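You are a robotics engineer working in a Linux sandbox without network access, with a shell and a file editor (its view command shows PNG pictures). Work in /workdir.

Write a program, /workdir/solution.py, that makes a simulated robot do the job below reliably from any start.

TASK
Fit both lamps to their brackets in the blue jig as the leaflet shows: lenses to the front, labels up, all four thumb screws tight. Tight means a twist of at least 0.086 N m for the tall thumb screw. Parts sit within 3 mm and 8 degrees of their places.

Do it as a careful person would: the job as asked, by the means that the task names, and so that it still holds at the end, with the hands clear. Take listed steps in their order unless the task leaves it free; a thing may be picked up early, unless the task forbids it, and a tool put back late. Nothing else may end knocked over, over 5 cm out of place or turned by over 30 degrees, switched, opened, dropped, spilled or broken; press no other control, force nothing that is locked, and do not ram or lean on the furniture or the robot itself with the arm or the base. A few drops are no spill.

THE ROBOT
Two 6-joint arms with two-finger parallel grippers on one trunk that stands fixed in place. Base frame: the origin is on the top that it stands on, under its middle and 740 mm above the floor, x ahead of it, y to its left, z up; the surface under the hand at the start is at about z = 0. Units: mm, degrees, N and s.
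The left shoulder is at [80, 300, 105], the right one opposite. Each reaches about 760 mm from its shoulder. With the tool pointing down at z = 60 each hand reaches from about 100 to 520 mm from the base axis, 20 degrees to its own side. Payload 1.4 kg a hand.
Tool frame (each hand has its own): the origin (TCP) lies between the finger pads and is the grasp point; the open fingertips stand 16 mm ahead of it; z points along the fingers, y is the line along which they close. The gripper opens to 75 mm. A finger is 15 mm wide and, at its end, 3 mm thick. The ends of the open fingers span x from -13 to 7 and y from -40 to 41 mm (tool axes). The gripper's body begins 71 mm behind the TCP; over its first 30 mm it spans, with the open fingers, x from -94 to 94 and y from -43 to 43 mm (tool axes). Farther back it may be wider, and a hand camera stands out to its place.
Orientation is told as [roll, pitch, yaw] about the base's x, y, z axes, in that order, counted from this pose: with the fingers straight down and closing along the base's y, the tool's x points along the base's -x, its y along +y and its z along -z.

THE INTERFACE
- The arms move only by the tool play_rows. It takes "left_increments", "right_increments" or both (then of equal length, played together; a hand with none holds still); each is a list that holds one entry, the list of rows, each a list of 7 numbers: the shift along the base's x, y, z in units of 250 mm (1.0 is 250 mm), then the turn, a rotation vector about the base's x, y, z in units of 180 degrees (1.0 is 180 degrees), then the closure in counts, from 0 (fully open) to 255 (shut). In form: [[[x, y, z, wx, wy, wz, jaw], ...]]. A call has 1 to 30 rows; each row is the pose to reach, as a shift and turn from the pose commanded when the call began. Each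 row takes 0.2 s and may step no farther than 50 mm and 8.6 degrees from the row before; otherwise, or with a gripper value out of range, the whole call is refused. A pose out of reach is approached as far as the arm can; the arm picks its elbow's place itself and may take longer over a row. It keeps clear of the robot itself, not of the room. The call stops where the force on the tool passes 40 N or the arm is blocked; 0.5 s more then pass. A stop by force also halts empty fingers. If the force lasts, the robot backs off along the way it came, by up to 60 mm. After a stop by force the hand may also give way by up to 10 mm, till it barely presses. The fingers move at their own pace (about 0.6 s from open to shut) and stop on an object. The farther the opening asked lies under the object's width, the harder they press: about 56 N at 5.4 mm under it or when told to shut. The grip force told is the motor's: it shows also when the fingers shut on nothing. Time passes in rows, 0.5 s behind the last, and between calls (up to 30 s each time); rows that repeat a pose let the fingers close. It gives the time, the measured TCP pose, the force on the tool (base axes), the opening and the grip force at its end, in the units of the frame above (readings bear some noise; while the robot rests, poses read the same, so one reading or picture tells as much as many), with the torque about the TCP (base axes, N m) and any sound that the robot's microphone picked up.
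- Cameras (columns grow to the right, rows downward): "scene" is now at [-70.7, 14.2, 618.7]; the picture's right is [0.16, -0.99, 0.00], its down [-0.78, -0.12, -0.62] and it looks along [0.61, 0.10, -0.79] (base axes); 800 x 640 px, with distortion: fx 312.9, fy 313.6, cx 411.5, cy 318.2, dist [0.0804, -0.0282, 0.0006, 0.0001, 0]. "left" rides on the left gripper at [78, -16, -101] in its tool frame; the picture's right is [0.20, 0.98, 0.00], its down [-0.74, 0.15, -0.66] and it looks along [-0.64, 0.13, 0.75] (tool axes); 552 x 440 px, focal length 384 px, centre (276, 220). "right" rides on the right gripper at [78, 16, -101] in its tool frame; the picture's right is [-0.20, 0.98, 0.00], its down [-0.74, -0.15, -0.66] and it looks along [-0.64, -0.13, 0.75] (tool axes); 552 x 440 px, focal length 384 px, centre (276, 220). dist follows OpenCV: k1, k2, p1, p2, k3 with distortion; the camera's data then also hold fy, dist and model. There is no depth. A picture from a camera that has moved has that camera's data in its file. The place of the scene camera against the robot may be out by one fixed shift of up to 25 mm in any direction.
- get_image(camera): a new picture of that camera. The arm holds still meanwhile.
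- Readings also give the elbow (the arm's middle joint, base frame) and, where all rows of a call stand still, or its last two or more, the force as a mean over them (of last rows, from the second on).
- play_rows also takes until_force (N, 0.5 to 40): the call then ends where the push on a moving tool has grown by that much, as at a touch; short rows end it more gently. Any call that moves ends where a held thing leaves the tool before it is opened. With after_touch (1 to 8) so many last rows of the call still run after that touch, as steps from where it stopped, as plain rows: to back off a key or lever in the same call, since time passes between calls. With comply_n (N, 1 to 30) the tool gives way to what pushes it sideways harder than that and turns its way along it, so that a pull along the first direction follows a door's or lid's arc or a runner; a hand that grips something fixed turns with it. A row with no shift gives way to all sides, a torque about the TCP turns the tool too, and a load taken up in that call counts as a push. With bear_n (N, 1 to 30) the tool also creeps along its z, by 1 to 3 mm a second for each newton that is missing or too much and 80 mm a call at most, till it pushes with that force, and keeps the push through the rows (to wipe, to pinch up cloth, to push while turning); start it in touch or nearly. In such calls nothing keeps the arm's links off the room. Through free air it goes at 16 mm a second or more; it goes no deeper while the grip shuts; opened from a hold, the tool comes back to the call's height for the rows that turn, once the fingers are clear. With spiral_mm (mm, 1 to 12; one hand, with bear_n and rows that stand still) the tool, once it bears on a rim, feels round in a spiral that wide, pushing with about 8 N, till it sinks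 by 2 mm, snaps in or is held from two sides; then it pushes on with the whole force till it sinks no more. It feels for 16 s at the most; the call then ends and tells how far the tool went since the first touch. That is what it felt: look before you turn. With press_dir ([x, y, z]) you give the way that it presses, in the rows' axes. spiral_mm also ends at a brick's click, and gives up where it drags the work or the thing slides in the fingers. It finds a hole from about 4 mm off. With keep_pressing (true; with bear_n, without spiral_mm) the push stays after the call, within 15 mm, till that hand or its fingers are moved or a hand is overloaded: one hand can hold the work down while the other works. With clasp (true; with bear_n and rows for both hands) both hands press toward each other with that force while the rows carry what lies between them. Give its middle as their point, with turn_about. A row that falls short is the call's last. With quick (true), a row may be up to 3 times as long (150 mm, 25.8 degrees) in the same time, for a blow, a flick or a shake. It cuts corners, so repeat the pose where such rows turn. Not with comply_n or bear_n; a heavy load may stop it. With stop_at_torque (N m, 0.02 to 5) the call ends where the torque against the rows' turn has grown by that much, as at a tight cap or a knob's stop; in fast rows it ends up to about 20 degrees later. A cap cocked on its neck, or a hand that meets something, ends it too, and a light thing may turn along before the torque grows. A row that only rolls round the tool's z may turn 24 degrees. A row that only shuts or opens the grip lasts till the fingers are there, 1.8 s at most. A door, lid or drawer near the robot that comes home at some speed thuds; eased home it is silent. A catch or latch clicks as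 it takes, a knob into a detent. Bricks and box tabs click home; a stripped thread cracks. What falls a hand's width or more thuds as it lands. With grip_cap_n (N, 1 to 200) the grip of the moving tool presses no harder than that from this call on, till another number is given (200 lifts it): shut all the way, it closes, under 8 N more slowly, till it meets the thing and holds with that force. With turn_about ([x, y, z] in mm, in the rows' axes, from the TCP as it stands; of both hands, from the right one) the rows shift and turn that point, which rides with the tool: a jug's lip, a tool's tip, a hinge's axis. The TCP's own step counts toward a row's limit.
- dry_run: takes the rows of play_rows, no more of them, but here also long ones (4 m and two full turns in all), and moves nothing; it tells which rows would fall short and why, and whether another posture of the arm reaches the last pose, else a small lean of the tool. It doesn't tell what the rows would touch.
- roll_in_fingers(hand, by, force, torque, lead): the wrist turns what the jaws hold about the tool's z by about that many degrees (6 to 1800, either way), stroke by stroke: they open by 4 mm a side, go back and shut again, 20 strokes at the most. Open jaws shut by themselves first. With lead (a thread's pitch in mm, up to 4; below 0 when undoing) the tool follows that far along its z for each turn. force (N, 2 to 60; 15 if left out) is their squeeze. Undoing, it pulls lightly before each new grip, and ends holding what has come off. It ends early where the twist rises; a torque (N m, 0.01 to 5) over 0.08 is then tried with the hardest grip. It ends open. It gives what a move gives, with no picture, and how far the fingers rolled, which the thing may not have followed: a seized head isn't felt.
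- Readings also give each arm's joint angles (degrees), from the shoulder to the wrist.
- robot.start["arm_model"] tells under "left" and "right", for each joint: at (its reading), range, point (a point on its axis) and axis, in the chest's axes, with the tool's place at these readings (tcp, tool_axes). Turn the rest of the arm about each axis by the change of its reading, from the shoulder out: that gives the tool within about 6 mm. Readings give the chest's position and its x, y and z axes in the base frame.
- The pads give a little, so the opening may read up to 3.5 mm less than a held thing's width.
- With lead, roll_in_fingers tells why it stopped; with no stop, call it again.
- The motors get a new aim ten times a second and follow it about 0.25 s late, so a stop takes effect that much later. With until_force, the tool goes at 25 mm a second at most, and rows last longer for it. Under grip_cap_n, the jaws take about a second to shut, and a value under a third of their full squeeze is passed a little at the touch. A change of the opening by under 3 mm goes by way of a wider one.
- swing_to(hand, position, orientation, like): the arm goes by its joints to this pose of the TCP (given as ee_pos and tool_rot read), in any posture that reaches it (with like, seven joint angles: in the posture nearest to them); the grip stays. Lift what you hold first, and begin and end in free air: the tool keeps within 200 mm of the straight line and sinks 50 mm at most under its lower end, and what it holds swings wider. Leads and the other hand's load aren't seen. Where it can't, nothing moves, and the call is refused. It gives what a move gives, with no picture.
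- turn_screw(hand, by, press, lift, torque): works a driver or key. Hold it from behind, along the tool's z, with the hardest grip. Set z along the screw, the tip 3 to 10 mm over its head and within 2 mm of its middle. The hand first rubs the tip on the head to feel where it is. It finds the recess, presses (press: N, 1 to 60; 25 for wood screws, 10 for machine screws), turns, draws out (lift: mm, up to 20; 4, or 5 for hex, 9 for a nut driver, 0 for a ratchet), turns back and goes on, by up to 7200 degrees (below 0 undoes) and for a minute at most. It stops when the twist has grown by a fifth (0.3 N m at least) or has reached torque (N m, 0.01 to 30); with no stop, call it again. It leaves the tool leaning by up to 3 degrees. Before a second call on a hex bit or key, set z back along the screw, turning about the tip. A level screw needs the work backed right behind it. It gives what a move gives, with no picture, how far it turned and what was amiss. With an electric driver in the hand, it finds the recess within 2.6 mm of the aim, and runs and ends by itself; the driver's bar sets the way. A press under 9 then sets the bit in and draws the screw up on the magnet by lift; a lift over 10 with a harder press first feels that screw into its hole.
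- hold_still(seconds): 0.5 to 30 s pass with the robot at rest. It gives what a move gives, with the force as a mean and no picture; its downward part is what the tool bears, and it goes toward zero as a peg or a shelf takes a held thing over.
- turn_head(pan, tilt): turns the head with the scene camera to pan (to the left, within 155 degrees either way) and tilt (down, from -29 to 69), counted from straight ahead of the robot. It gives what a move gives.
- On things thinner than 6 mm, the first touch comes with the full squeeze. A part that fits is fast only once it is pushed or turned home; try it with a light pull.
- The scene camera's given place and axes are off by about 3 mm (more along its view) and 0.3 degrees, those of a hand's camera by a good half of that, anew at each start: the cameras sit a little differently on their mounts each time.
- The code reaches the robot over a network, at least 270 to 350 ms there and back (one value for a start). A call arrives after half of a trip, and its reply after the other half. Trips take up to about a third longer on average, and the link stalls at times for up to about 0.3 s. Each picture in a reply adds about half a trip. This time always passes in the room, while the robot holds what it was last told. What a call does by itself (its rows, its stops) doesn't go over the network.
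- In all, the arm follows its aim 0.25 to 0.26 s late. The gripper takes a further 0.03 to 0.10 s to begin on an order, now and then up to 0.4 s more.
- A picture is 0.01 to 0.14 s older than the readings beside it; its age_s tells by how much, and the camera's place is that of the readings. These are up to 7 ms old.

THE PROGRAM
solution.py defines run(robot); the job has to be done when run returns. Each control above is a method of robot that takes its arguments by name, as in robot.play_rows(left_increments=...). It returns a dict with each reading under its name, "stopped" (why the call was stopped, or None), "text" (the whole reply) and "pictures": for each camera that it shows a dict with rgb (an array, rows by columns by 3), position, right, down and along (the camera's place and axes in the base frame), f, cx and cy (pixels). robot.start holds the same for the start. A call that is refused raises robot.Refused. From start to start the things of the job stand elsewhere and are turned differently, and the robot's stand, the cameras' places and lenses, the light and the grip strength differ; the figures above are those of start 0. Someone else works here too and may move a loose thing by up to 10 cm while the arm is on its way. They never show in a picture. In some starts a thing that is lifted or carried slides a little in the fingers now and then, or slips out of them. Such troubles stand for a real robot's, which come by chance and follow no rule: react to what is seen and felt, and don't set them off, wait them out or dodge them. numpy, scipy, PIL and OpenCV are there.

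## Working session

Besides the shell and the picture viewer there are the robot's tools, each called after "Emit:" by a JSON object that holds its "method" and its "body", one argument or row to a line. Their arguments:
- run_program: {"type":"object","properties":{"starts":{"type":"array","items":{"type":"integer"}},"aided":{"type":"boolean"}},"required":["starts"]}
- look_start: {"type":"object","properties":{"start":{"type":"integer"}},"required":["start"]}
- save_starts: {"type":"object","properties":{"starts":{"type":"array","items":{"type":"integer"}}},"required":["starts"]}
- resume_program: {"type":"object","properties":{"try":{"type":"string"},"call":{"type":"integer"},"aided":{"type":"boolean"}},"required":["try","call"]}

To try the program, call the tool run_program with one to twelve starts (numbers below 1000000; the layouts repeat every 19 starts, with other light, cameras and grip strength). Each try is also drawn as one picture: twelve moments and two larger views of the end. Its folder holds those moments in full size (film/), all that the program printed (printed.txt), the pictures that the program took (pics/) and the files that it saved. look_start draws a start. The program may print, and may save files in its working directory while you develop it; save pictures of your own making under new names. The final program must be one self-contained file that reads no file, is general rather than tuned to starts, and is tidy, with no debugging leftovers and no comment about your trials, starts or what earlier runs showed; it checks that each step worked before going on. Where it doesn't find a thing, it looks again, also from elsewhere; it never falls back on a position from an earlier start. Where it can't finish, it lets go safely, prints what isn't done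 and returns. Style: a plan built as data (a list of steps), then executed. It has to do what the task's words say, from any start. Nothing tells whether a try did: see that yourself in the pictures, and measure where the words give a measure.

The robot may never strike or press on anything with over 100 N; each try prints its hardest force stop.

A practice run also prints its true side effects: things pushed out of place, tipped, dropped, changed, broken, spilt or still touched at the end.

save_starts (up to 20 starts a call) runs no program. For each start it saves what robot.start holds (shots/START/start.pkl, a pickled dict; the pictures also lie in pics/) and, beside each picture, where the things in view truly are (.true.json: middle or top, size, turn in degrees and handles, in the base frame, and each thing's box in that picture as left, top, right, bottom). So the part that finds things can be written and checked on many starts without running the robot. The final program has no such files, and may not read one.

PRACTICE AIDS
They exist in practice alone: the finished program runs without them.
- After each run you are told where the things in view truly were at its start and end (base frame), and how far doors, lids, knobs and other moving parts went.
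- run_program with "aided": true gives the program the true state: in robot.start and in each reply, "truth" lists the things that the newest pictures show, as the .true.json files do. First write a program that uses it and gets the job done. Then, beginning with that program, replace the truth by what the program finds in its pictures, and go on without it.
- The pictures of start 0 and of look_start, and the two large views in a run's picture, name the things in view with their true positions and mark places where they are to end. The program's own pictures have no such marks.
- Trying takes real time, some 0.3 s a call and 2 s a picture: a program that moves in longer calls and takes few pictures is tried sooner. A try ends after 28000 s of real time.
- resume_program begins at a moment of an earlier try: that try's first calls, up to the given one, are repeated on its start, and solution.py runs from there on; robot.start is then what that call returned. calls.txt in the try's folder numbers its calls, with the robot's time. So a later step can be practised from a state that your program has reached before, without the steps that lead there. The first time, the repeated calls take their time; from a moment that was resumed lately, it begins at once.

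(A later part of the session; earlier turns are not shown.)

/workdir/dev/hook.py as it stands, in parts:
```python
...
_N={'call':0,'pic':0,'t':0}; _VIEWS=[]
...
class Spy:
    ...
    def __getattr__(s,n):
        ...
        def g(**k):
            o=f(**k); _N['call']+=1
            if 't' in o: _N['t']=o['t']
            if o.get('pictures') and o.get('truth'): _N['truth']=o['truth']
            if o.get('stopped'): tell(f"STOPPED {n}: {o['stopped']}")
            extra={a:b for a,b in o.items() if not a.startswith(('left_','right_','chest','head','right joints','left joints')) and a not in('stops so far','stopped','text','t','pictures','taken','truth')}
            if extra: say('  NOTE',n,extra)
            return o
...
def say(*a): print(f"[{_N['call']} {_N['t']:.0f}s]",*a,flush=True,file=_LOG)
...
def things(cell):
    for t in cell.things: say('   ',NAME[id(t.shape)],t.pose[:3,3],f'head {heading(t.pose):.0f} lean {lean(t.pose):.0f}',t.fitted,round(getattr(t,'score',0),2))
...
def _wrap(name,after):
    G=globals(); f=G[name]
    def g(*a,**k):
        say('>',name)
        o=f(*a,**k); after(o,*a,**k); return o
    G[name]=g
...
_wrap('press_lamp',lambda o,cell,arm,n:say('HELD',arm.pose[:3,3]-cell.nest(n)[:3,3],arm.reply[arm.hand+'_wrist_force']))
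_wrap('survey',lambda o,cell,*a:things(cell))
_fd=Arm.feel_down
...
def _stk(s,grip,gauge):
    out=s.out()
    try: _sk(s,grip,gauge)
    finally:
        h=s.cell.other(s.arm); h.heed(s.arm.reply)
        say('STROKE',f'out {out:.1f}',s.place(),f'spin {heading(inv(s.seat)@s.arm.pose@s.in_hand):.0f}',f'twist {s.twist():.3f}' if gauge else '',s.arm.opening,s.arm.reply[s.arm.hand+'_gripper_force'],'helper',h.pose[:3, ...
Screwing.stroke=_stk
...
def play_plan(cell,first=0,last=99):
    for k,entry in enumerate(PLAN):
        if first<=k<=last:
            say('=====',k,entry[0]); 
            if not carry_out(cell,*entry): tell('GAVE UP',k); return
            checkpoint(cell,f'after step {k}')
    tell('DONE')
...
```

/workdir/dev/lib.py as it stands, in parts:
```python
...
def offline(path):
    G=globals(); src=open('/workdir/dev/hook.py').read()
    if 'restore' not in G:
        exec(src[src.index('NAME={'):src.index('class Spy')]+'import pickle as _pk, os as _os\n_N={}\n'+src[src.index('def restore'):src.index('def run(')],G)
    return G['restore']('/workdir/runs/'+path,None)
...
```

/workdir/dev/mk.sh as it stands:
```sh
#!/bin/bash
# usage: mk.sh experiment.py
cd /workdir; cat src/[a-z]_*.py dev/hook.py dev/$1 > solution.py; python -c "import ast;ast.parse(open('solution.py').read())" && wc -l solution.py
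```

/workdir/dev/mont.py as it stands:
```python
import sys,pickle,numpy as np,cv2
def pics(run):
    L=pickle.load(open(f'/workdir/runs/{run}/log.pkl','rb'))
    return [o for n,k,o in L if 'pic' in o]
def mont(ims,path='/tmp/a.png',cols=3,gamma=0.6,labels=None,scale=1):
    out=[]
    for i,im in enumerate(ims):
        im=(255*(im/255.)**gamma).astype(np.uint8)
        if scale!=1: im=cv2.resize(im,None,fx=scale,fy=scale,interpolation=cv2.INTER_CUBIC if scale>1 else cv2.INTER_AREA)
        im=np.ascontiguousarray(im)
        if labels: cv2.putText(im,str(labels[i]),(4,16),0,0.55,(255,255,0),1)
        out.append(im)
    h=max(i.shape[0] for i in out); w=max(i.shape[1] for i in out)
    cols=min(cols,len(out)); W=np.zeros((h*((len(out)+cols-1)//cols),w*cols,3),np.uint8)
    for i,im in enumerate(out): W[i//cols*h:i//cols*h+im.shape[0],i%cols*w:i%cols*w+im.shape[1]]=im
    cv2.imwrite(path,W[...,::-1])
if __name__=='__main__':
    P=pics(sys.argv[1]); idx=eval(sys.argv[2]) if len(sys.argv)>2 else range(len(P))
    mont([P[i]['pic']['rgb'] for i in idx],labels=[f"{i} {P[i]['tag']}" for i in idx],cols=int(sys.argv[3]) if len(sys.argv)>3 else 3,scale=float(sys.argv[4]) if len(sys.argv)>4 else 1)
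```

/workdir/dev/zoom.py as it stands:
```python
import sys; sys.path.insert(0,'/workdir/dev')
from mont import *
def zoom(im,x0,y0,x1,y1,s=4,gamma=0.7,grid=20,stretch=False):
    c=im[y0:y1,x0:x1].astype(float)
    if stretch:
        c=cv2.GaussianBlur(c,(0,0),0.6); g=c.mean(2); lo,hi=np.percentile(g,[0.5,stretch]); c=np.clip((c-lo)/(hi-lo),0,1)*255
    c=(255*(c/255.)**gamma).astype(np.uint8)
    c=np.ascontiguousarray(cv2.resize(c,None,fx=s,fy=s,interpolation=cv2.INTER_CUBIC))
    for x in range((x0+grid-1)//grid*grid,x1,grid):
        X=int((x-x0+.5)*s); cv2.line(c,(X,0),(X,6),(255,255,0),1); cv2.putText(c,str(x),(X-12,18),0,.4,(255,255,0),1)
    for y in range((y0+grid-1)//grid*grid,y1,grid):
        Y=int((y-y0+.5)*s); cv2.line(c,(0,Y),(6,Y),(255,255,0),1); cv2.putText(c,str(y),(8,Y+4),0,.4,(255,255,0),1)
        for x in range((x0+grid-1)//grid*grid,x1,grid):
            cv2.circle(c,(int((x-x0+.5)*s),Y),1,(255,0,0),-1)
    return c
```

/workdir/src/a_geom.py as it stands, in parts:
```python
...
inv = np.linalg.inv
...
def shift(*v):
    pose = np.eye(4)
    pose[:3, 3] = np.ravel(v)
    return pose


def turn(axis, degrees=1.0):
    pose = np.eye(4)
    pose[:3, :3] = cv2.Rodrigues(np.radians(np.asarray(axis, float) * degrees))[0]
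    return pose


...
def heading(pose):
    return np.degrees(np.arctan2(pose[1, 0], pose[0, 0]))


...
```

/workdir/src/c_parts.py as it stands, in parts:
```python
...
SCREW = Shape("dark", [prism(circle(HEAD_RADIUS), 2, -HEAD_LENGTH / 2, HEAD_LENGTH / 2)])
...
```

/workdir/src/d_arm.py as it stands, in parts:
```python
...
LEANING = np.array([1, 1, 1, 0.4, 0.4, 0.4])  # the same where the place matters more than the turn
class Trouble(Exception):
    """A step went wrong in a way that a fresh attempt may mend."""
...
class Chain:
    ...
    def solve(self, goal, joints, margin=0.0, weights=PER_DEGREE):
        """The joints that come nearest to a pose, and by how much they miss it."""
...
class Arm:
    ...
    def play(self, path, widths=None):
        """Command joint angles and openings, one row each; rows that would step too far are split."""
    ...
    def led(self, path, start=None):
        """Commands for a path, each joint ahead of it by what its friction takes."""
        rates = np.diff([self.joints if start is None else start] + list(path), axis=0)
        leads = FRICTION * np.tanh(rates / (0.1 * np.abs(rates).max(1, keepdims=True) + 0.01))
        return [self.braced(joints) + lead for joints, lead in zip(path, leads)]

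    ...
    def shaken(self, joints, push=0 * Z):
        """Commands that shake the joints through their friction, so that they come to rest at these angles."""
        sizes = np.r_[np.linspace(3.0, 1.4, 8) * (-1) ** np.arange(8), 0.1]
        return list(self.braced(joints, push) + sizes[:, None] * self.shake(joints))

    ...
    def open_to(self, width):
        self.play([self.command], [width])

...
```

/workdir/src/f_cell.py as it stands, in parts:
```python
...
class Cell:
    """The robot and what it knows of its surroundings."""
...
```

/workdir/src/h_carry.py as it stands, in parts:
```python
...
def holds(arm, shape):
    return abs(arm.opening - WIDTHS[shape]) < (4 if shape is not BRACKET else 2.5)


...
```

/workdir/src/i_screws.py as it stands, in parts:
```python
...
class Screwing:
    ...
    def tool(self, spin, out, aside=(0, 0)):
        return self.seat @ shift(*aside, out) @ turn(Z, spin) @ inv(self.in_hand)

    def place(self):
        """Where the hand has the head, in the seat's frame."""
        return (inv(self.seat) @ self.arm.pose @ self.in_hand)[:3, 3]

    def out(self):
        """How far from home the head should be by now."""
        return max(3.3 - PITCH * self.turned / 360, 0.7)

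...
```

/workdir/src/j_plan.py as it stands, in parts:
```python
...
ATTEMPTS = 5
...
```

```bash
cd /workdir; cat > dev/full.py <<'E'
def _vstroke(self, grip, gauge):
    arm, joints, path = self.arm, self.arm.joints, []
    self.count=getattr(self,'count',0)+1; v=self.count%4
    for spin in self.spins[::-1]:
        joints = arm.chain.solve(self.tool(spin, self.out()), joints, 3, LEANING)[0]
        path.append(joints)
    here = heading(inv(self.seat) @ arm.pose @ self.in_hand)
    back = arm.led([q for q, spin in zip(path, self.spins[::-1]) if spin > here] or path[-1:])
    forth = arm.led(path[-2::-1], path[-1]) + (arm.shaken(path[0]) if gauge else [])
    if v==2 and self.count<12:
        arm.play([arm.command] + back,[32]*(1+len(back))); say('VBACK',self.place(),arm.joints-path[-1])
        arm.open_to(grip); say('VSHUT',self.place(),arm.joints-path[-1])
        arm.play(forth)
    else:
        pause={0:[],1:back[-1:]*2,2:[],3:arm.shaken(path[-1])[-5:]}[v]
        arm.play([arm.command] + back + pause + (pause or back)[-1:] + forth, [32] * (1 + len(back)+len(pause)) + [grip] * (1 + len(forth)))
    say('VAR',v,self.arm.hand,self.number,self.spins[0],self.spins[-1],(inv(turn(Z,self.spins[-1]))@shift(self.place()-self.out()*Z))[:3,3])
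    if not holds(arm, SCREW):
        raise Trouble("the fingers lost the screw's head")
    self.turned += self.sweep
_sk=_vstroke
def main(robot):
    global ATTEMPTS; ATTEMPTS=3
    play_plan(Cell(robot))
E
python - <<'E'
h=open('/workdir/dev/hook.py').read()
h=h.replace("            if 't' in o: _N['t']=o['t']\n","            if 't' in o: _N['t']=o['t']\n            if _N['t']>_N.get('cap',1900): raise RuntimeError('time cap')\n")
h=h.replace("_wrap('survey',lambda o,cell,*a:things(cell))","def _sv(o,cell,*a):\n    things(cell); say('TRUTH',[(t['name'].split()[-1],[int(c) for c in t['centre']],t['yaw'],t['tilt']) for t in _N.get('truth',[]) if 'leaflet' not in t['name']])\n_wrap('survey',_sv)")
h=h.replace("if gauge or _N['call']%4==0 else ''","if grip==0 else ''")
open('/workdir/dev/hook.py','w').write(h)
E
dev/mk.sh full.py
```

```text
1731 solution.py
```

Emit:
{"method": "run_program", "body": {
  "starts": [20,22,23,24,26,27,29,31],
  "aided": true
}}

```text
start 20: the program ran to its end; ended at 200 s after 87 calls; force stops 0; side effects: none; picture: runs/029_start20/film.png
truly, at the start (base frame, mm): steel lamp bracket middle [174.0, 80.0, 28.0], turned -2.0 degrees; taped spot lamp middle [375.0, 135.0, 33.0], turned -95.0 degrees; steel lamp bracket middle [206.0, 197.0, 28.0], turned 155.0 degrees; taped spot lamp middle [386.0, 246.0, 33.0], turned -120.0 degrees; tall thumb screw middle [183.0, -221.0, 17.0], turned -127.0 degrees; tall thumb screw middle [214.0, -181.0, 17.0], turned -127.0 degrees; tall thumb screw middle [244.0, -141.0, 17.0], turned -127.0 degrees; tall thumb screw middle [274.0, -101.0, 17.0], turned -127.0 degrees; screw holder middle [229.0, -161.0, 8.0], turned -127.0 degrees; leaflet middle [622.0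, 123.0, 133.0], turned -91.0 degrees
truly, at the end (base frame, mm): steel lamp bracket middle [435.0, 20.0, 90.0], turned 89.0 degrees; taped spot lamp middle [375.0, 135.0, 33.0], turned -95.0 degrees; steel lamp bracket middle [206.0, 197.0, 28.0], turned 155.0 degrees; taped spot lamp middle [338.0, 256.0, 27.0], turned -111.0 degrees; tall thumb screw middle [183.0, -221.0, 17.0], turned -127.0 degrees; tall thumb screw middle [214.0, -181.0, 17.0], turned -127.0 degrees; tall thumb screw middle [244.0, -141.0, 17.0], turned -127.0 degrees; tall thumb screw middle [274.0, -101.0, 17.0], turned -127.0 degrees; scrap tray middle [357.0, -765.0, 18.0], turned -87.0 degrees; leaflet middle [622.0, 123.0, 133.0], turned -91.0 degrees; round reflector middle [277.0, -920.0, 9.0], turned -90.0 degrees; frosted lens middle [367.0, -920.0, 7.0], turned -90.0 degrees; screw holder middle [229.0, -161.0, 8.0], turned -127.0 degrees
Could not put a bracket into the front nest: the part is not where it was seen.
Could not put a bracket into the front nest: the part is not where it was seen.
Could not put a bracket into the front nest: the part is not where it was seen.
[87 200s] GAVE UP 3

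start 22: the program ran to its end; ended at 1043 s after 368 calls; force stops 0; side effects: none; picture: runs/029_start22/film.png
truly, at the start (base frame, mm): steel lamp bracket middle [215.0, 160.0, 28.0], turned -132.0 degrees; taped spot lamp middle [437.0, 205.0, 33.0], turned -105.0 degrees; steel lamp bracket middle [284.0, 314.0, 28.0], turned -116.0 degrees; taped spot lamp middle [418.0, 313.0, 33.0], turned -86.0 degrees; tall thumb screw middle [389.0, -329.0, 17.0], turned -68.0 degrees; tall thumb screw middle [370.0, -283.0, 17.0], turned -68.0 degrees; tall thumb screw middle [351.0, -237.0, 17.0], turned -68.0 degrees; tall thumb screw middle [332.0, -190.0, 17.0], turned -68.0 degrees; screw holder middle [361.0, -260.0, 8.0], turned -68.0 degrees; leaflet middle [600.0, -6.0, 133.0], turned -87.0 degrees
truly, at the end (base frame, mm): steel lamp bracket middle [299.0, 20.0, 90.0], turned -90.0 degrees; taped spot lamp middle [441.0, 20.0, 108.0], turned -90.0 degrees; steel lamp bracket middle [435.0, 20.0, 90.0], turned -90.0 degrees; taped spot lamp middle [305.0, 20.0, 108.0], turned -90.0 degrees; tall thumb screw middle [389.0, -330.0, 17.0], turned -68.0 degrees; tall thumb screw middle [370.0, -283.0, 17.0], turned -68.0 degrees; tall thumb screw middle [180.0, -10.0, 9.0], turned 141.0 degrees; tall thumb screw middle [435.0, 58.0, 108.0], turned -180.0 degrees; scrap tray middle [357.0, -765.0, 18.0], turned -87.0 degrees; screw holder middle [361.0, -260.0, 8.0], turned -68.0 degrees; round reflector middle [277.0, -920.0, 9.0], turned -90.0 degrees; frosted lens middle [367.0, -920.0, 7.0], turned -90.0 degrees; leaflet middle [600.0, -6.0, 133.0], turned -87.0 degrees
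Could not fit and tighten the rear lamp's left screw: the right hand did not close on the lamp.
Could not fit and tighten the rear lamp's left screw: the right hand did not close on the lamp.
Could not fit and tighten the front lamp's left screw: row 1 steps farther than a row can; nothing moved.
Could not fit and tighten the front lamp's left screw: the left hand was stopped: it would meet the robot.
Could not fit and tighten the front lamp's left screw: the left hand was stopped: it would meet the robot.
[367 1043s] GAVE UP 7

start 23: the program ran to its end; ended at 1590 s after 507 calls; force stops 0; side effects: wb lamp1 is still touched; wb bracket1 is still touched; wb screw1l is still touched; picture: runs/029_start23/film.png
truly, at the start (base frame, mm): steel lamp bracket middle [240.0, 125.0, 28.0], turned 41.0 degrees; taped spot lamp middle [436.0, 147.0, 33.0], turned -64.0 degrees; steel lamp bracket middle [256.0, 314.0, 28.0], turned -98.0 degrees; taped spot lamp middle [348.0, 274.0, 33.0], turned -78.0 degrees; tall thumb screw middle [415.0, -260.0, 17.0], turned -78.0 degrees; tall thumb screw middle [405.0, -211.0, 17.0], turned -78.0 degrees; tall thumb screw middle [394.0, -162.0, 17.0], turned -78.0 degrees; tall thumb screw middle [383.0, -113.0, 17.0], turned -78.0 degrees; screw holder middle [399.0, -186.0, 8.0], turned -78.0 degrees; leaflet middle [604.0, 60.0, 133.0], turned -87.0 degrees
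truly, at the end (base frame, mm): steel lamp bracket middle [435.0, 20.0, 91.0], turned 90.0 degrees; taped spot lamp middle [441.0, 21.0, 108.0], turned -90.0 degrees; steel lamp bracket middle [299.0, 20.0, 90.0], turned -90.0 degrees; taped spot lamp middle [305.0, 21.0, 108.0], turned -90.0 degrees; tall thumb screw middle [415.0, -260.0, 17.0], turned -78.0 degrees; tall thumb screw middle [405.0, -211.0, 17.0], turned -78.0 degrees; tall thumb screw middle [299.0, 59.0, 108.0], turned 180.0 degrees; tall thumb screw middle [435.0, 59.0, 108.0], turned 0.0 degrees; screw holder middle [399.0, -187.0, 8.0], turned -78.0 degrees; leaflet middle [604.0, 60.0, 133.0], turned -87.0 degrees
Could not fit and tighten the rear lamp's left screw: the right hand did not close on the lamp.
Could not fit and tighten the front lamp's left screw: the screw does not get tight.
Could not fit and tighten the front lamp's left screw: the right hand did not close on the lamp.
Could not fit and tighten the front lamp's left screw: the right hand did not close on the lamp.
[507 1589s] GAVE UP 7

start 24: the program ran to its end; ended at 621 s after 236 calls; force stops 0; side effects: wb screw1l is still touched; picture: runs/029_start24/film.png
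truly, at the start (base frame, mm): steel lamp bracket middle [211.0, 163.0, 28.0], turned 8.0 degrees; taped spot lamp middle [444.0, 203.0, 33.0], turned -117.0 degrees; steel lamp bracket middle [345.0, 175.0, 28.0], turned -104.0 degrees; taped spot lamp middle [334.0, 284.0, 33.0], turned -86.0 degrees; tall thumb screw middle [170.0, -226.0, 17.0], turned -100.0 degrees; tall thumb screw middle [179.0, -176.0, 17.0], turned -100.0 degrees; tall thumb screw middle [188.0, -127.0, 17.0], turned -100.0 degrees; tall thumb screw middle [196.0, -78.0, 17.0], turned -100.0 degrees; leaflet middle [615.0, 145.0, 133.0], turned -85.0 degrees; screw holder middle [183.0, -152.0, 8.0], turned -100.0 degrees
truly, at the end (base frame, mm): steel lamp bracket middle [299.0, 20.0, 90.0], turned 90.0 degrees; taped spot lamp middle [441.0, 20.0, 108.0], turned -90.0 degrees; steel lamp bracket middle [435.0, 20.0, 90.0], turned -90.0 degrees; taped spot lamp middle [305.0, 19.0, 108.0], turned -90.0 degrees; tall thumb screw middle [170.0, -226.0, 17.0], turned -100.0 degrees; tall thumb screw middle [179.0, -177.0, 17.0], turned -100.0 degrees; tall thumb screw middle [436.0, 107.0, 113.0], turned 4.0 degrees; tall thumb screw middle [435.0, 62.0, 108.0], turned 0.0 degrees; leaflet middle [615.0, 145.0, 133.0], turned -85.0 degrees; screw holder middle [183.0, -152.0, 8.0], turned -100.0 degrees
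[177 456s] STOPPED play_rows: stopped in row 9 (left hand): the held thing left the tool; the commanded pose is now the measured one
Could not fit and tighten the rear lamp's left screw: the left hand was stopped: stopped in row 9 (left hand): the held thing left the tool; the commanded pose is now the measured one.
[207 538s] STOPPED play_rows: stopped in row 17 (left hand): the held thing left the tool; the commanded pose is now the measured one
Could not fit and tighten the rear lamp's left screw: the left hand was stopped: stopped in row 17 (left hand): the held thing left the tool; the commanded pose is now the measured one.
Could not fit and tighten the rear lamp's left screw: the right hand did not get to where it was sent.
[236 621s] GAVE UP 6

start 26: the program ran to its end; ended at 352 s after 149 calls; force stops 0; side effects: none; picture: runs/029_start26/film.png
truly, at the start (base frame, mm): steel lamp bracket middle [280.0, 137.0, 28.0], turned -82.0 degrees; taped spot lamp middle [366.0, 134.0, 33.0], turned -82.0 degrees; steel lamp bracket middle [228.0, 299.0, 28.0], turned -110.0 degrees; taped spot lamp middle [358.0, 233.0, 33.0], turned -62.0 degrees; tall thumb screw middle [172.0, -169.0, 17.0], turned -98.0 degrees; tall thumb screw middle [179.0, -120.0, 17.0], turned -98.0 degrees; tall thumb screw middle [186.0, -70.0, 17.0], turned -98.0 degrees; tall thumb screw middle [315.0, -77.0, 9.0], turned -73.0 degrees; screw holder middle [182.0, -95.0, 8.0], turned -98.0 degrees; leaflet middle [619.0, -7.0, 133.0], turned -94.0 degrees
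truly, at the end (base frame, mm): steel lamp bracket middle [435.0, 20.0, 90.0], turned -90.0 degrees; taped spot lamp middle [324.0, 144.0, 27.0], turned 100.0 degrees; steel lamp bracket middle [299.0, 20.0, 90.0], turned -90.0 degrees; taped spot lamp middle [441.0, 20.0, 108.0], turned -90.0 degrees; tall thumb screw middle [172.0, -169.0, 17.0], turned -98.0 degrees; tall thumb screw middle [179.0, -120.0, 17.0], turned -98.0 degrees; tall thumb screw middle [186.0, -70.0, 17.0], turned -98.0 degrees; tall thumb screw middle [315.0, -77.0, 9.0], turned -73.0 degrees; scrap tray middle [357.0, -765.0, 18.0], turned -87.0 degrees; white tray middle [57.0, 745.0, 13.0], turned -90.0 degrees; round reflector middle [277.0, -920.0, 9.0], turned -90.0 degrees; frosted lens middle [367.0, -920.0, 7.0], turned -90.0 degrees
[106 251s] STOPPED play_rows: stopped in row 14 (left hand): the held thing left the tool; the commanded pose is now the measured one
Could not put a lamp into the rear bracket: the left hand was stopped: stopped in row 14 (left hand): the held thing left the tool; the commanded pose is now the measured one.
Could not put a lamp into the front bracket: no such part is in sight.
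Could not put a lamp into the front bracket: no such part is in sight.
Could not put a lamp into the front bracket: no such part is in sight.
[149 352s] GAVE UP 5

start 27: the program ran to its end; ended at 186 s after 78 calls; force stops 0; side effects: none; picture: runs/029_start27/film.png
truly, at the start (base frame, mm): steel lamp bracket middle [177.0, 112.0, 28.0], turned -80.0 degrees; taped spot lamp middle [368.0, 187.0, 33.0], turned -107.0 degrees; steel lamp bracket middle [216.0, 238.0, 28.0], turned 58.0 degrees; taped spot lamp middle [492.0, 317.0, 33.0], turned -61.0 degrees; tall thumb screw middle [233.0, -244.0, 17.0], turned -56.0 degrees; tall thumb screw middle [205.0, -203.0, 17.0], turned -56.0 degrees; tall thumb screw middle [177.0, -162.0, 17.0], turned -56.0 degrees; tall thumb screw middle [149.0, -120.0, 17.0], turned -56.0 degrees; screw holder middle [191.0, -182.0, 8.0], turned -56.0 degrees; leaflet middle [599.0, -50.0, 133.0], turned -92.0 degrees
truly, at the end (base frame, mm): steel lamp bracket middle [435.0, 20.0, 90.0], turned -91.0 degrees; taped spot lamp middle [368.0, 187.0, 33.0], turned -107.0 degrees; steel lamp bracket middle [216.0, 238.0, 28.0], turned 58.0 degrees; taped spot lamp middle [492.0, 317.0, 33.0], turned -61.0 degrees; tall thumb screw middle [233.0, -244.0, 17.0], turned -56.0 degrees; tall thumb screw middle [205.0, -203.0, 17.0], turned -56.0 degrees; tall thumb screw middle [177.0, -162.0, 17.0], turned -56.0 degrees; tall thumb screw middle [149.0, -120.0, 17.0], turned -56.0 degrees; scrap tray middle [357.0, -765.0, 18.0], turned -87.0 degrees; round reflector middle [277.0, -920.0, 9.0], turned -90.0 degrees; frosted lens middle [367.0, -920.0, 7.0], turned -90.0 degrees; screw holder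 middle [191.0, -182.0, 8.0], turned -56.0 degrees
Could not put a bracket into the front nest: the left hand cannot reach there.
Could not put a bracket into the front nest: the left hand cannot reach there.
Could not put a bracket into the front nest: the left hand cannot reach there.
[78 186s] GAVE UP 3

start 29: the program ran to its end; ended at 213 s after 92 calls; force stops 0; side effects: none; picture: runs/029_start29/film.png
truly, at the start (base frame, mm): steel lamp bracket middle [187.0, 137.0, 28.0], turned 8.0 degrees; taped spot lamp middle [387.0, 174.0, 33.0], turned -115.0 degrees; steel lamp bracket middle [163.0, 222.0, 28.0], turned -70.0 degrees; taped spot lamp middle [350.0, 268.0, 33.0], turned -92.0 degrees; tall thumb screw middle [257.0, -251.0, 17.0], turned -110.0 degrees; tall thumb screw middle [274.0, -204.0, 17.0], turned -110.0 degrees; tall thumb screw middle [291.0, -157.0, 17.0], turned -110.0 degrees; tall thumb screw middle [394.0, -139.0, 9.0], turned -22.0 degrees; screw holder middle [282.0, -180.0, 8.0], turned -110.0 degrees; leaflet middle [586.0, 119.0, 133.0], turned -81.0 degrees
truly, at the end (base frame, mm): steel lamp bracket middle [435.0, 20.0, 90.0], turned 90.0 degrees; taped spot lamp middle [387.0, 174.0, 33.0], turned -115.0 degrees; steel lamp bracket middle [163.0, 222.0, 28.0], turned -70.0 degrees; tall thumb screw middle [257.0, -251.0, 17.0], turned -110.0 degrees; tall thumb screw middle [274.0, -204.0, 17.0], turned -110.0 degrees; tall thumb screw middle [291.0, -157.0, 17.0], turned -110.0 degrees; tall thumb screw middle [394.0, -139.0, 9.0], turned -22.0 degrees; scrap tray middle [357.0, -765.0, 18.0], turned -87.0 degrees; round reflector middle [277.0, -920.0, 9.0], turned -90.0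 degrees; frosted lens middle [367.0, -920.0, 7.0], turned -90.0 degrees; screw holder middle [282.0, -180.0, 8.0], turned -110.0 degrees
Could not put a bracket into the front nest: the left hand was stopped: it would meet the robot.
Could not put a bracket into the front nest: the left hand was stopped: it would meet the robot.
Could not put a bracket into the front nest: the left hand was stopped: it would meet the robot.
[92 213s] GAVE UP 3

start 31: the program ran to its end; ended at 839 s after 295 calls; force stops 0; side effects: wb lamp0 is still touched; wb screw1r is still touched; picture: runs/029_start31/film.png
truly, at the start (base frame, mm): steel lamp bracket middle [236.0, 268.0, 28.0], turned 65.0 degrees; taped spot lamp middle [383.0, 273.0, 33.0], turned -64.0 degrees; taped spot lamp middle [401.0, 429.0, 33.0], turned -94.0 degrees; tall thumb screw middle [166.0, -60.0, 17.0], turned -83.0 degrees; tall thumb screw middle [160.0, -10.0, 17.0], turned -83.0 degrees; tall thumb screw middle [155.0, 39.0, 17.0], turned -83.0 degrees; tall thumb screw middle [238.0, 20.0, 9.0], turned 67.0 degrees; leaflet middle [608.0, 157.0, 133.0], turned -94.0 degrees; screw holder middle [158.0, 14.0, 8.0], turned -83.0 degrees
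truly, at the end (base frame, mm): steel lamp bracket middle [435.0, 120.0, 90.0], turned 90.0 degrees; taped spot lamp middle [441.0, 121.0, 108.0], turned -90.0 degrees; steel lamp bracket middle [299.0, 120.0, 90.0], turned 90.0 degrees; taped spot lamp middle [305.0, 119.0, 108.0], turned -90.0 degrees; tall thumb screw middle [166.0, -60.0, 17.0], turned -83.0 degrees; tall thumb screw middle [160.0, -11.0, 17.0], turned -83.0 degrees; tall thumb screw middle [155.0, 39.0, 17.0], turned -84.0 degrees; tall thumb screw middle [435.0, 160.0, 108.0], turned -180.0 degrees; leaflet middle [608.0, 157.0, 133.0], turned -94.0 degrees; screw holder middle [158.0, 14.0, 8.0], turned -83.0 degrees
Could not fit and tighten the rear lamp's left screw: the right hand did not close on the lamp.
Could not fit and tighten the rear lamp's left screw: the right hand did not close on the lamp.
Could not fit and tighten the rear lamp's left screw: the right hand did not close on the lamp.
[295 838s] GAVE UP 6
```

```bash
cd /workdir
for s in 20 27 29; do echo == $s; grep -vE "    play |settle|  ease" runs/029_start$s/log.txt | sed -n '/===== 2/,$p' | cut -c1-260 | grep -v "SCREW\|TRUTH" | head -48; done
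```

```text
== 20
[40 91s] ===== 2 put a bracket into the rear nest
[42 100s]   sight BRACKET share 0.93 n 190 at [154.89  78.61   1.67] moved [-0.24  2.44  1.67 -0.07  0.43 -3.65]
[45 105s]   sight BRACKET share 0.88 n 189 at [155.41  79.23   1.12] moved [ 0.53  0.62 -0.54 -0.05 -0.14  0.64]
[45 105s] > take
[51 117s]   sight BRACKET share 0.93 n 193 at [156.13  79.46  48.08] moved [-0.02  0.51 -0.06  0.42 -0.28  0.07]
[51 117s] TAKEN [ 0.23 -0.05 -0.82 -0.26  0.44  0.01] 0.7
[51 117s] > lower_into
[53 123s]   sight BRACKET share 0.94 n 195 at [414.03  16.19 105.72] moved [-0.03  0.07  0.05  0.12  0.07 -0.13]
[55 128s]   sight BRACKET share 0.88 n 184 at [416.89  16.74  85.2 ] moved [-0.07  0.04  0.05 -0.05 -0.1   0.05]
[55 128s]   sight NEST share 0.92 n 120 at [417.91  17.67  61.73] moved [ 1.03  0.61 -0.48 -0.12 -0.16 -0.12]
[61 148s] LOWERED True 0 [-0.46 -0.37  2.4  -0.18 -0.22 -0.3 ] [('bracket', [435, 20, 93], 90.0, 1)]
[67 158s]   sight NEST share 0.97 n 162 at [419.03  18.08  61.82] moved [ 2.15  1.01 -0.4  -0.06  0.12  0.12]
[67 158s]   sight BRACKET share 0.79 n 114 at [419.09  18.08  61.59] moved [ 0.06  0.   -0.23  0.17 -0.33 -0.69]
[67 158s] checkpoint after step 2
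[67 158s] ===== 3 put a bracket into the front nest
[69 162s]   sight BRACKET share 0.31 n 56 at [324.32 261.56   0.47] moved [  2.66  -1.31   0.47   0.09  -0.05 -10.12]
[69 162s]   sight BRACKET share 0.59 n 20 at [346.83 140.71  -0.27] moved [ 4.25  1.74 -0.27  0.04  0.    7.88]
[69 162s] PRINT Could not put a bracket into the front nest: the part is not where it was seen.
[73 170s] > survey
[76 175s]     BRACKET [419.03  18.08  61.82] head -1 lean 0 True 0
[76 175s]     LAMP [351.02 133.79  33.3 ] head 0 lean 0 False 0
[76 175s]     BRACKET [188.18 194.52   0.  ] head 60 lean 0 False 0
[76 175s]     BRACKET [310.46 262.47   0.  ] head 165 lean 0 False 0
[78 181s]   sight BRACKET share 0.33 n 59 at [325.2  259.02   0.13] moved [ 2.93 -3.32  0.13 -0.32  0.2  -8.34]
[78 181s]   sight BRACKET share 0.56 n 36 at [344.87 132.13  -0.65] moved [ 7.81 -1.49 -0.65  0.13  0.15 -4.24]
[78 181s] PRINT Could not put a bracket into the front nest: the part is not where it was seen.
[82 188s] > survey
[85 193s]     BRACKET [419.03  18.08  61.82] head -1 lean 0 True 0
[85 193s]     LAMP [351.06 133.53  33.3 ] head 0 lean 0 False 0
[85 193s]     BRACKET [188.15 194.41   0.  ] head 60 lean 0 False 0
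[85 193s]     BRACKET [310.74 262.53   0.  ] head 165 lean 0 False 0
[87 200s]   sight BRACKET share 0.32 n 58 at [325.19 258.81   0.62] moved [ 3.08 -3.4   0.62 -0.27  0.11 -8.25]
[87 200s]   sight BRACKET share 0.60 n 37 at [345.46 132.37  -0.72] moved [ 4.97  2.05 -0.72  0.12  0.06 -5.43]
[87 200s] PRINT Could not put a bracket into the front nest: the part is not where it was seen.
[87 200s] GAVE UP 3
== 27
[40 95s] ===== 2 put a bracket into the rear nest
[42 103s]   sight BRACKET share 0.88 n 163 at [171.82 112.9    0.14] moved [-0.37  0.98  0.14  0.03  0.   -5.05]
[45 109s]   sight BRACKET share 0.92 n 196 at [172.9  113.18   0.89] moved [ 1.08  0.27  0.75 -0.11 -0.03  0.29]
[45 109s] > take
[51 122s]   sight BRACKET share 0.96 n 202 at [172.13 114.15  48.31] moved [-0.02 -0.13 -0.12 -0.08  0.24 -0.08]
[51 122s] TAKEN [-0.97 -0.13 -0.3   0.05  0.25  0.07] 0.8
[51 122s] > lower_into
[53 127s]   sight BRACKET share 0.82 n 173 at [430.54  21.66 106.15] moved [ 0.12  0.02 -0.38 -0.   -0.14  0.  ]
[56 135s]   sight BRACKET share 0.85 n 178 at [428.35  21.99  82.37] moved [ 0.01  0.01 -0.07  0.01 -0.03 -0.02]
[56 135s]   sight NEST share 0.85 n 130 at [430.61  21.71  60.98] moved [ 0.61  0.64 -0.77 -0.05 -0.24 -0.12]
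[61 151s] LOWERED True 0 [ 0.31 -1.13  3.19 -0.3  -0.22 -0.2 ] [('bracket', [435, 20, 94], -90.0, 1)]
[67 164s]   sight NEST share 0.97 n 166 at [431.57  22.1   61.56] moved [ 1.57  1.03 -0.19 -0.04  0.03  0.08]
[67 164s]   sight BRACKET share 0.84 n 123 at [432.02  22.32  61.33] moved [ 0.45  0.21 -0.23  0.09 -0.12 -0.53]
[67 164s] checkpoint after step 2
[67 164s] ===== 3 put a bracket into the front nest
[67 164s] PRINT Could not put a bracket into the front nest: the left hand cannot reach there.
[71 172s] > survey
[74 179s]     BRACKET [431.57  22.1   61.56] head 0 lean 0 True 0
[74 179s]     BRACKET [210.7  237.04   0.  ] head 150 lean 0 False 0
[74 179s]     LAMP [355.97 189.6   33.3 ] head -20 lean 0 False 0
[74 179s]     LAMP [480.59 312.25  33.3 ] head 20 lean 0 False 0
[74 179s] PRINT Could not put a bracket into the front nest: the left hand cannot reach there.
[76 184s] > survey
[78 186s]     BRACKET [431.57  22.1   61.56] head 0 lean 0 True 0
[78 186s]     BRACKET [211.99 238.16   0.  ] head 150 lean 0 False 0
[78 186s]     LAMP [355.97 189.6   33.3 ] head -20 lean 0 False 0
[78 186s]     LAMP [480.72 311.98  33.3 ] head 20 lean 0 False 0
[78 186s] PRINT Could not put a bracket into the front nest: the left hand cannot reach there.
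[78 186s] GAVE UP 3
== 29
[40 91s] ===== 2 put a bracket into the rear nest
[42 99s]   sight BRACKET share 0.96 n 207 at [206.95 131.89  -1.72] moved [ 4.37 -0.86 -1.72  0.41 -0.34 -7.09]
[46 108s]   sight BRACKET share 0.90 n 180 at [207.02 132.5   -0.64] moved [ 0.07  0.6   1.08 -0.02  0.64 -0.83]
[46 108s] > take
[52 120s]   sight BRACKET share 0.94 n 197 at [206.75 131.93  45.59] moved [ 0.1  -1.18  0.38  0.24 -0.26 -0.06]
[52 120s] TAKEN [-2.86 -0.05 -0.66 -0.25  0.21  0.15] 0.7
[52 120s] > lower_into
[54 125s]   sight BRACKET share 0.89 n 186 at [450.24  11.79 105.52] moved [ 0.01 -0.01  0.03  0.    0.05 -0.15]
[57 133s]   sight BRACKET share 0.90 n 188 at [454.52  13.31  83.94] moved [-0.12  0.03 -0.03 -0.12 -0.18  0.09]
[57 133s]   sight NEST share 0.96 n 120 at [455.    14.93  60.54] moved [-0.72  1.31 -1.16 -0.12 -0.06 -0.2 ]
[64 156s] LOWERED True 0 [ 0.68 -0.03  1.56  0.09 -0.37 -0.1 ] [('bracket', [435, 20, 92], 90.0, 1)]
[70 167s]   sight NEST share 0.95 n 170 at [456.42  15.34  61.62] moved [ 0.7   1.73 -0.08  0.   -0.11  0.07]
[70 167s]   sight BRACKET share 0.82 n 117 at [456.9   15.6   61.25] moved [ 0.48  0.25 -0.38 -0.05 -0.04  0.19]
[70 167s] checkpoint after step 2
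[70 167s] ===== 3 put a bracket into the front nest
[71 171s]   NOTE play_rows {'left hand out of reach, approached as far as the arm can': "row 12 (row 12: the arm would meet the robot's body; short by 5.0 mm and 0.0 degrees)"}
[72 172s] PRINT Could not put a bracket into the front nest: the left hand was stopped: it would meet the robot.
[74 176s]   NOTE play_rows {'left hand out of reach, approached as far as the arm can': 'row 1 (row 1: joint 4 at its end (1 is at the shoulder); short by 8.0 mm and 0.0 degrees)'}
[77 179s] > survey
[80 185s]     BRACKET [456.42  15.34  61.62] head -1 lean 0 True 0
[80 185s]     LAMP [402.97 173.47  33.3 ] head -20 lean 0 False 0
[80 185s]     LAMP [364.25 263.49  33.3 ] head 0 lean 0 False 0
[80 185s]     BRACKET [181.76 217.02   0.  ] head 15 lean 0 False 0
[81 191s]   NOTE play_rows {'left hand out of reach, approached as far as the arm can': "row 16 (row 16: the arm would meet the robot's body; short by 12.0 mm and 2.0 degrees)"}
[82 192s] PRINT Could not put a bracket into the front nest: the left hand was stopped: it would meet the robot.
[84 196s]   NOTE play_rows {'left hand out of reach, approached as far as the arm can': 'row 1 (row 1: joint 4 at its end (1 is at the shoulder); short by 4.0 mm and 0.0 degrees)'}
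[87 199s] > survey
[90 205s]     BRACKET [456.42  15.34  61.62] head -1 lean 0 True 0
[90 205s]     LAMP [402.97 173.47  33.3 ] head -20 lean 0 False 0
[90 205s]     LAMP [364.25 263.49  33.3 ] head 0 lean 0 False 0
[90 205s]     BRACKET [181.87 217.     0.  ] head 15 lean 0 False 0
[91 212s]   NOTE play_rows {'left hand out of reach, approached as far as the arm can': "row 16 (row 16: the arm would meet the robot's body; short by 12.0 mm and 2.0 degrees)"}
[92 213s] PRINT Could not put a bracket into the front nest: the left hand was stopped: it would meet the robot.
[92 213s] GAVE UP 3
```

View /workdir/runs/029_start20/film.png

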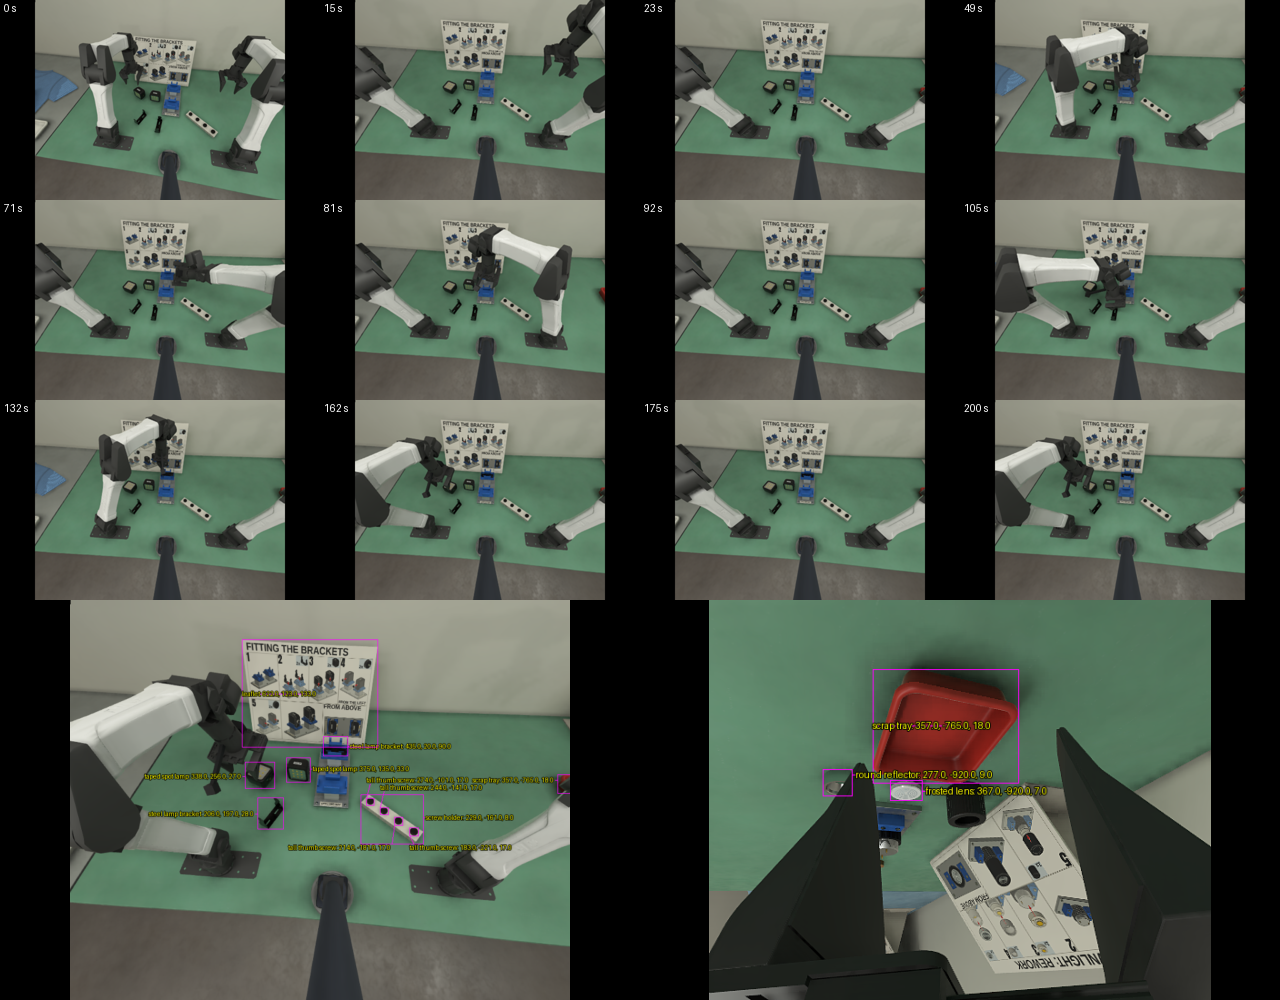

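```bash
cd /workdir; head -30 runs/029_start20/log.txt | cut -c1-300; head -12 runs/029_start20/calls.txt | cut -c1-300; ls runs/029_start20/film runs/029_start20/pics | head -40; cat dev/lib.py | head -60
```

```text
[0 0s] ===== 0 find the jig
[4 5s]     play l 7 at [326.3 292.8 201.5] q-cmd [-0.18  0.37 -1.16 -0.64 -0.39 -0.42] open 75.1 0.0 F [1.6, 0.3, 2.1]
[5 9s]     play l 14 at [259.8 583.9 190.3] q-cmd [ 0.01 -0.12  0.29  0.33 -0.52 -0.91] open 75.1 0.0 F [-1.3, -1.3, -2.6]
[9 15s]     play r 7 at [ 326.1 -291.3  220.5] q-cmd [ 0.22  0.55 -0.91 -0.66 -0.11 -0.04] open 75.1 0.0 F [2.5, 0.0, 1.9]
[10 18s]     play r 14 at [ 261.  -585.5  197.6] q-cmd [-0.05 -0.18 -1.11  0.9  -0.62 -0.69] open 75.1 0.0 F [1.7, -1.8, 1.9]
[12 20s] > survey
[14 22s]     BRACKET [192.15  85.48   0.  ] head 90 lean 0 False 0
[14 22s]     LAMP [388.75 144.6   33.3 ] head 0 lean 0 False 0
[14 22s]     BRACKET [222.53 204.33   0.  ] head 60 lean 0 False 0
[14 22s]     BRACKET [344.69 270.39   0.  ] head 165 lean 0 False 0
[14 22s]     SCREW [ 202.72 -216.52   20.5 ] head 0 lean 0 False 0
[14 22s]     SCREW [ 232.46 -175.86   20.5 ] head 0 lean 0 False 0
[14 22s]     SCREW [293.1  -95.24  20.5 ] head 0 lean 0 False 0
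[14 22s]     SCREW [ 263.36 -136.01   20.5 ] head 0 lean 0 False 0
[14 22s] TRUTH [('bracket', [174, 80, 28], -2.0, 0), ('lamp', [375, 135, 33], -95.0, 90), ('bracket', [206, 197, 28], 155.0, 0), ('lamp', [338, 256, 27], -111.0, 180), ('screw', [183, -221, 17], -127.0, 0), ('screw', [214, -181, 17], -127.0, 0), ('screw', [244, -141, 17], -127.0, 0), ('screw', [274,
[14 22s] checkpoint after step 0
[14 22s] ===== 1 calibrate the arms on the jig
[15 30s]     play l 21 at [244.8  66.5 162.7] q-cmd [-0.07  0.36 -0.31  0.48 -0.7  -0.58] open 75.1 0.1 F [0.9, 0.0, 1.1]
[17 34s]     play l 9 at [360.84  16.19 135.9 ] q-cmd [ 0.17 -0.81  0.97 -0.21 -0.82 -0.89] open 75.1 0.1 F [-2.0, 2.5, -2.7]
[19 39s]     play l 20 at [362.62 150.15 126.99] q-cmd [ 0.2  -0.25 -0.66  1.23  0.57  0.5 ] open 75.1 0.0 F [0.1, 0.3, 1.1]
[21 43s]     play l 11 at [295.84  99.71 118.76] q-cmd [-0.38 -0.39  0.67 -0.95  0.88 -0.84] open 75.1 0.0 F [-2.1, 1.2, -1.1]
[23 49s]     play l 20 at [266.85  17.6  137.03] q-cmd [-0.3  -0.52  0.38 -0.53 -0.61 -0.73] open 75.1 0.1 F [-1.9, 3.1, -1.6]
[25 56s]     play l 23 at [259.22 587.85 193.4 ] q-cmd [-0.16  0.3  -0.79  0.59  0.49  0.71] open 75.1 0.0 F [2.8, 2.0, 1.9]
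[26 61s]     play r 23 at [214.1 -11.7 164.7] q-cmd [-0.07  1.14 -0.83 -0.31 -0.7  -0.63] open 75.1 0.1 F [1.8, 3.1, 1.9]
[28 65s]     play r 9 at [351.16  25.51 140.07] q-cmd [ 0.06 -0.54  0.36 -0.06 -0.95 -0.71] open 75.1 0.1 F [-1.8, -2.5, -1.3]
[30 71s]     play r 22 at [375.   -57.14 110.31] q-cmd [ 0.32 -0.02 -0.47  0.79  0.48  0.65] open 75.1 0.1 F [0.2, 0.8, 0.4]
[32 76s]     play r 14 at [283.56 -60.33 123.48] q-cmd [ 0.32 -0.39 -0.14  0.7   1.1  -0.53] open 75.1 0.0 F [-1.4, 0.6, 0.2]
[34 82s]     play r 20 at [256.6   27.36 141.84] q-cmd [-0.26 -0.83  0.8  -0.78 -0.78 -0.69] open 75.1 0.1 F [-0.6, -3.0, -0.7]
[36 88s]     play r 24 at [ 259.1  -584.67  191.49] q-cmd [ 0.09 -0.23  0.2   0.35  0.42  0.68] open 75.1 0.1 F [0.2, -0.3, 0.1]
[38 89s] > survey
1 1.3 s turn_head
2 1.6 s get_image
3 3.0 s swing_to
4 5.3 s play_rows
5 9.0 s play_rows
6 10.8 s hold_still
7 11.2 s get_image
8 12.5 s swing_to
9 14.8 s play_rows
10 18.5 s play_rows
11 20.3 s hold_still
12 20.7 s get_image
runs/029_start20/film:
00_0s.png
01_15s.png
02_23s.png
03_49s.png
04_71s.png
05_81s.png
06_92s.png
07_105s.png
08_132s.png
09_162s.png
10_175s.png
11_200s.png

runs/029_start20/pics:
000_left.json
000_left.png
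000_right.json
000_right.png
000_scene.json
000_scene.png
002_scene.json
002_scene.png
008_left.json
008_left.png
015_right.json
015_right.png
017_scene.json
017_scene.png
020_left.json
020_left.png
022_left.json
022_left.png
025_left.json
025_left.png
027_left.json
027_left.png
030_left.json
030_left.png
035_right.json
import sys,glob,pickle,json
sys.path.insert(0,'/workdir/dev')
from mont import mont,pics
from zoom import zoom
import numpy as np
np.set_printoptions(precision=2,suppress=True,linewidth=170)
for f in sorted(glob.glob('/workdir/src/[a-z]_*.py')): exec(compile(open(f).read(),f,'exec'))
def draw(v,items,s=2,crop=None,gamma=.6):
    x0,y0,x1,y1=crop or (0,0,*v.rgb.shape[1::-1])
    im=cv2.resize((255*(v.rgb[y0:y1,x0:x1]/255.)**gamma).astype(np.uint8),None,fx=s,fy=s,interpolation=cv2.INTER_CUBIC)
    for j,(sh,T) in enumerate(items):
        E=Edges(v,sh,T,2,[o for k,o in enumerate(items) if k!=j])
        for u in (E.pixels-[x0,y0]+.5)*s-.5: cv2.circle(im,(int(round(u[0])),int(round(u[1]))),1 if s>1 else 0,[(255,0,0),(255,255,0),(255,0,255),(0,255,255)][j%4],-1)
    return im
def around(v,sh,T,pad=12,size=None):
    u=v.pixels(apply(T,sh.corners)); c=(u.min(0)+u.max(0))/2; r=size/2 if size else (u.max(0)-u.min(0)).max()/2+pad
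    H,W=v.rgb.shape[:2]
    return int(max(c[0]-r,0)),int(max(c[1]-r,0)),int(min(c[0]+r,W)),int(min(c[1]+r,H))
def pp(par): return {k:round(float(x),2) for k,x in par.items()}
def bundle(obs,fn,par,free,widths,psig={},tied=None):
    "obs: list of dict(view,pose,guess,doubt,others)"
    par=dict(par); p0=dict(par); n=len(free)
    for w in widths:
        sh=fn(par); dV=[]
        for a in free:
            q=dict(par); q[a]+=.01; dV.append((fn(q,True)-sh.corners)/.01)
        H=np.diag([1/psig.get(a,1.5)**2 for a in free]); b=H@np.array([par[a]-p0[a] for a in free]); keep=[]
        for o in obs:
            E=Edges(o['view'],sh,o['pose'],2.5*w+1,o.get('others',()))
            if len(E.points)<10: o['share']=0; continue
            r,wt,J=E.match(o['pose'],w); o['share']=wt[E.signed].mean()/.87; o['n']=len(r); wt=wt/(w*w)*(o['share']>.35)
            G=J[:,:3]@o['pose'][:3,:3]; i,j=sh.ends[E.edge].T
            Jp=np.array([((d[i]*(1-E.along)+d[j]*E.along)*G).sum(1) for d in dV]).T
            P=inv(o['doubt']); A=inv(J.T@(J*wt[:,None])+P); B=Jp.T@(J*wt[:,None]); g=J.T@(wt*r)+P@gap(o['pose'],o['guess'])
            H=H+Jp.T@(Jp*wt[:,None])-B@A@B.T; b=b+Jp.T@(wt*r)-B@A@g; keep.append((o,A,B,g))
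        x=-np.linalg.solve(H,b)
        for a,d in zip(free,x): par[a]+=d
        for o,A,B,g in keep: o['pose']=nudged(o['pose'],-A@(g+B.T@x))
    print('sd',dict(zip(free,np.sqrt(np.diag(inv(H))).round(2).tolist())))
    return par
def shp(tone,solids,marks,raw): return np.vstack(solids+[m for m,_ in marks]) if raw else Shape(tone,solids,marks)
def offline(path):
    G=globals(); src=open('/workdir/dev/hook.py').read()
    if 'restore' not in G:
        exec(src[src.index('NAME={'):src.index('class Spy')]+'import pickle as _pk, os as _os\n_N={}\n'+src[src.index('def restore'):src.index('def run(')],G)
    return G['restore']('/workdir/runs/'+path,None)
def rawview(run,no,arm):
    from PIL import Image
    p=json.load(open(f'/workdir/runs/{run}/pics/{no:03d}_{arm.hand}.json')); p['rgb']=np.array(Image.open(f'/workdir/runs/{run}/pics/{no:03d}_{arm.hand}.png').convert('RGB'))
    class R:
        def get_image(s,camera): return {'pictures':{camera:p}}
    arm.robot=R(); return arm.look()
```

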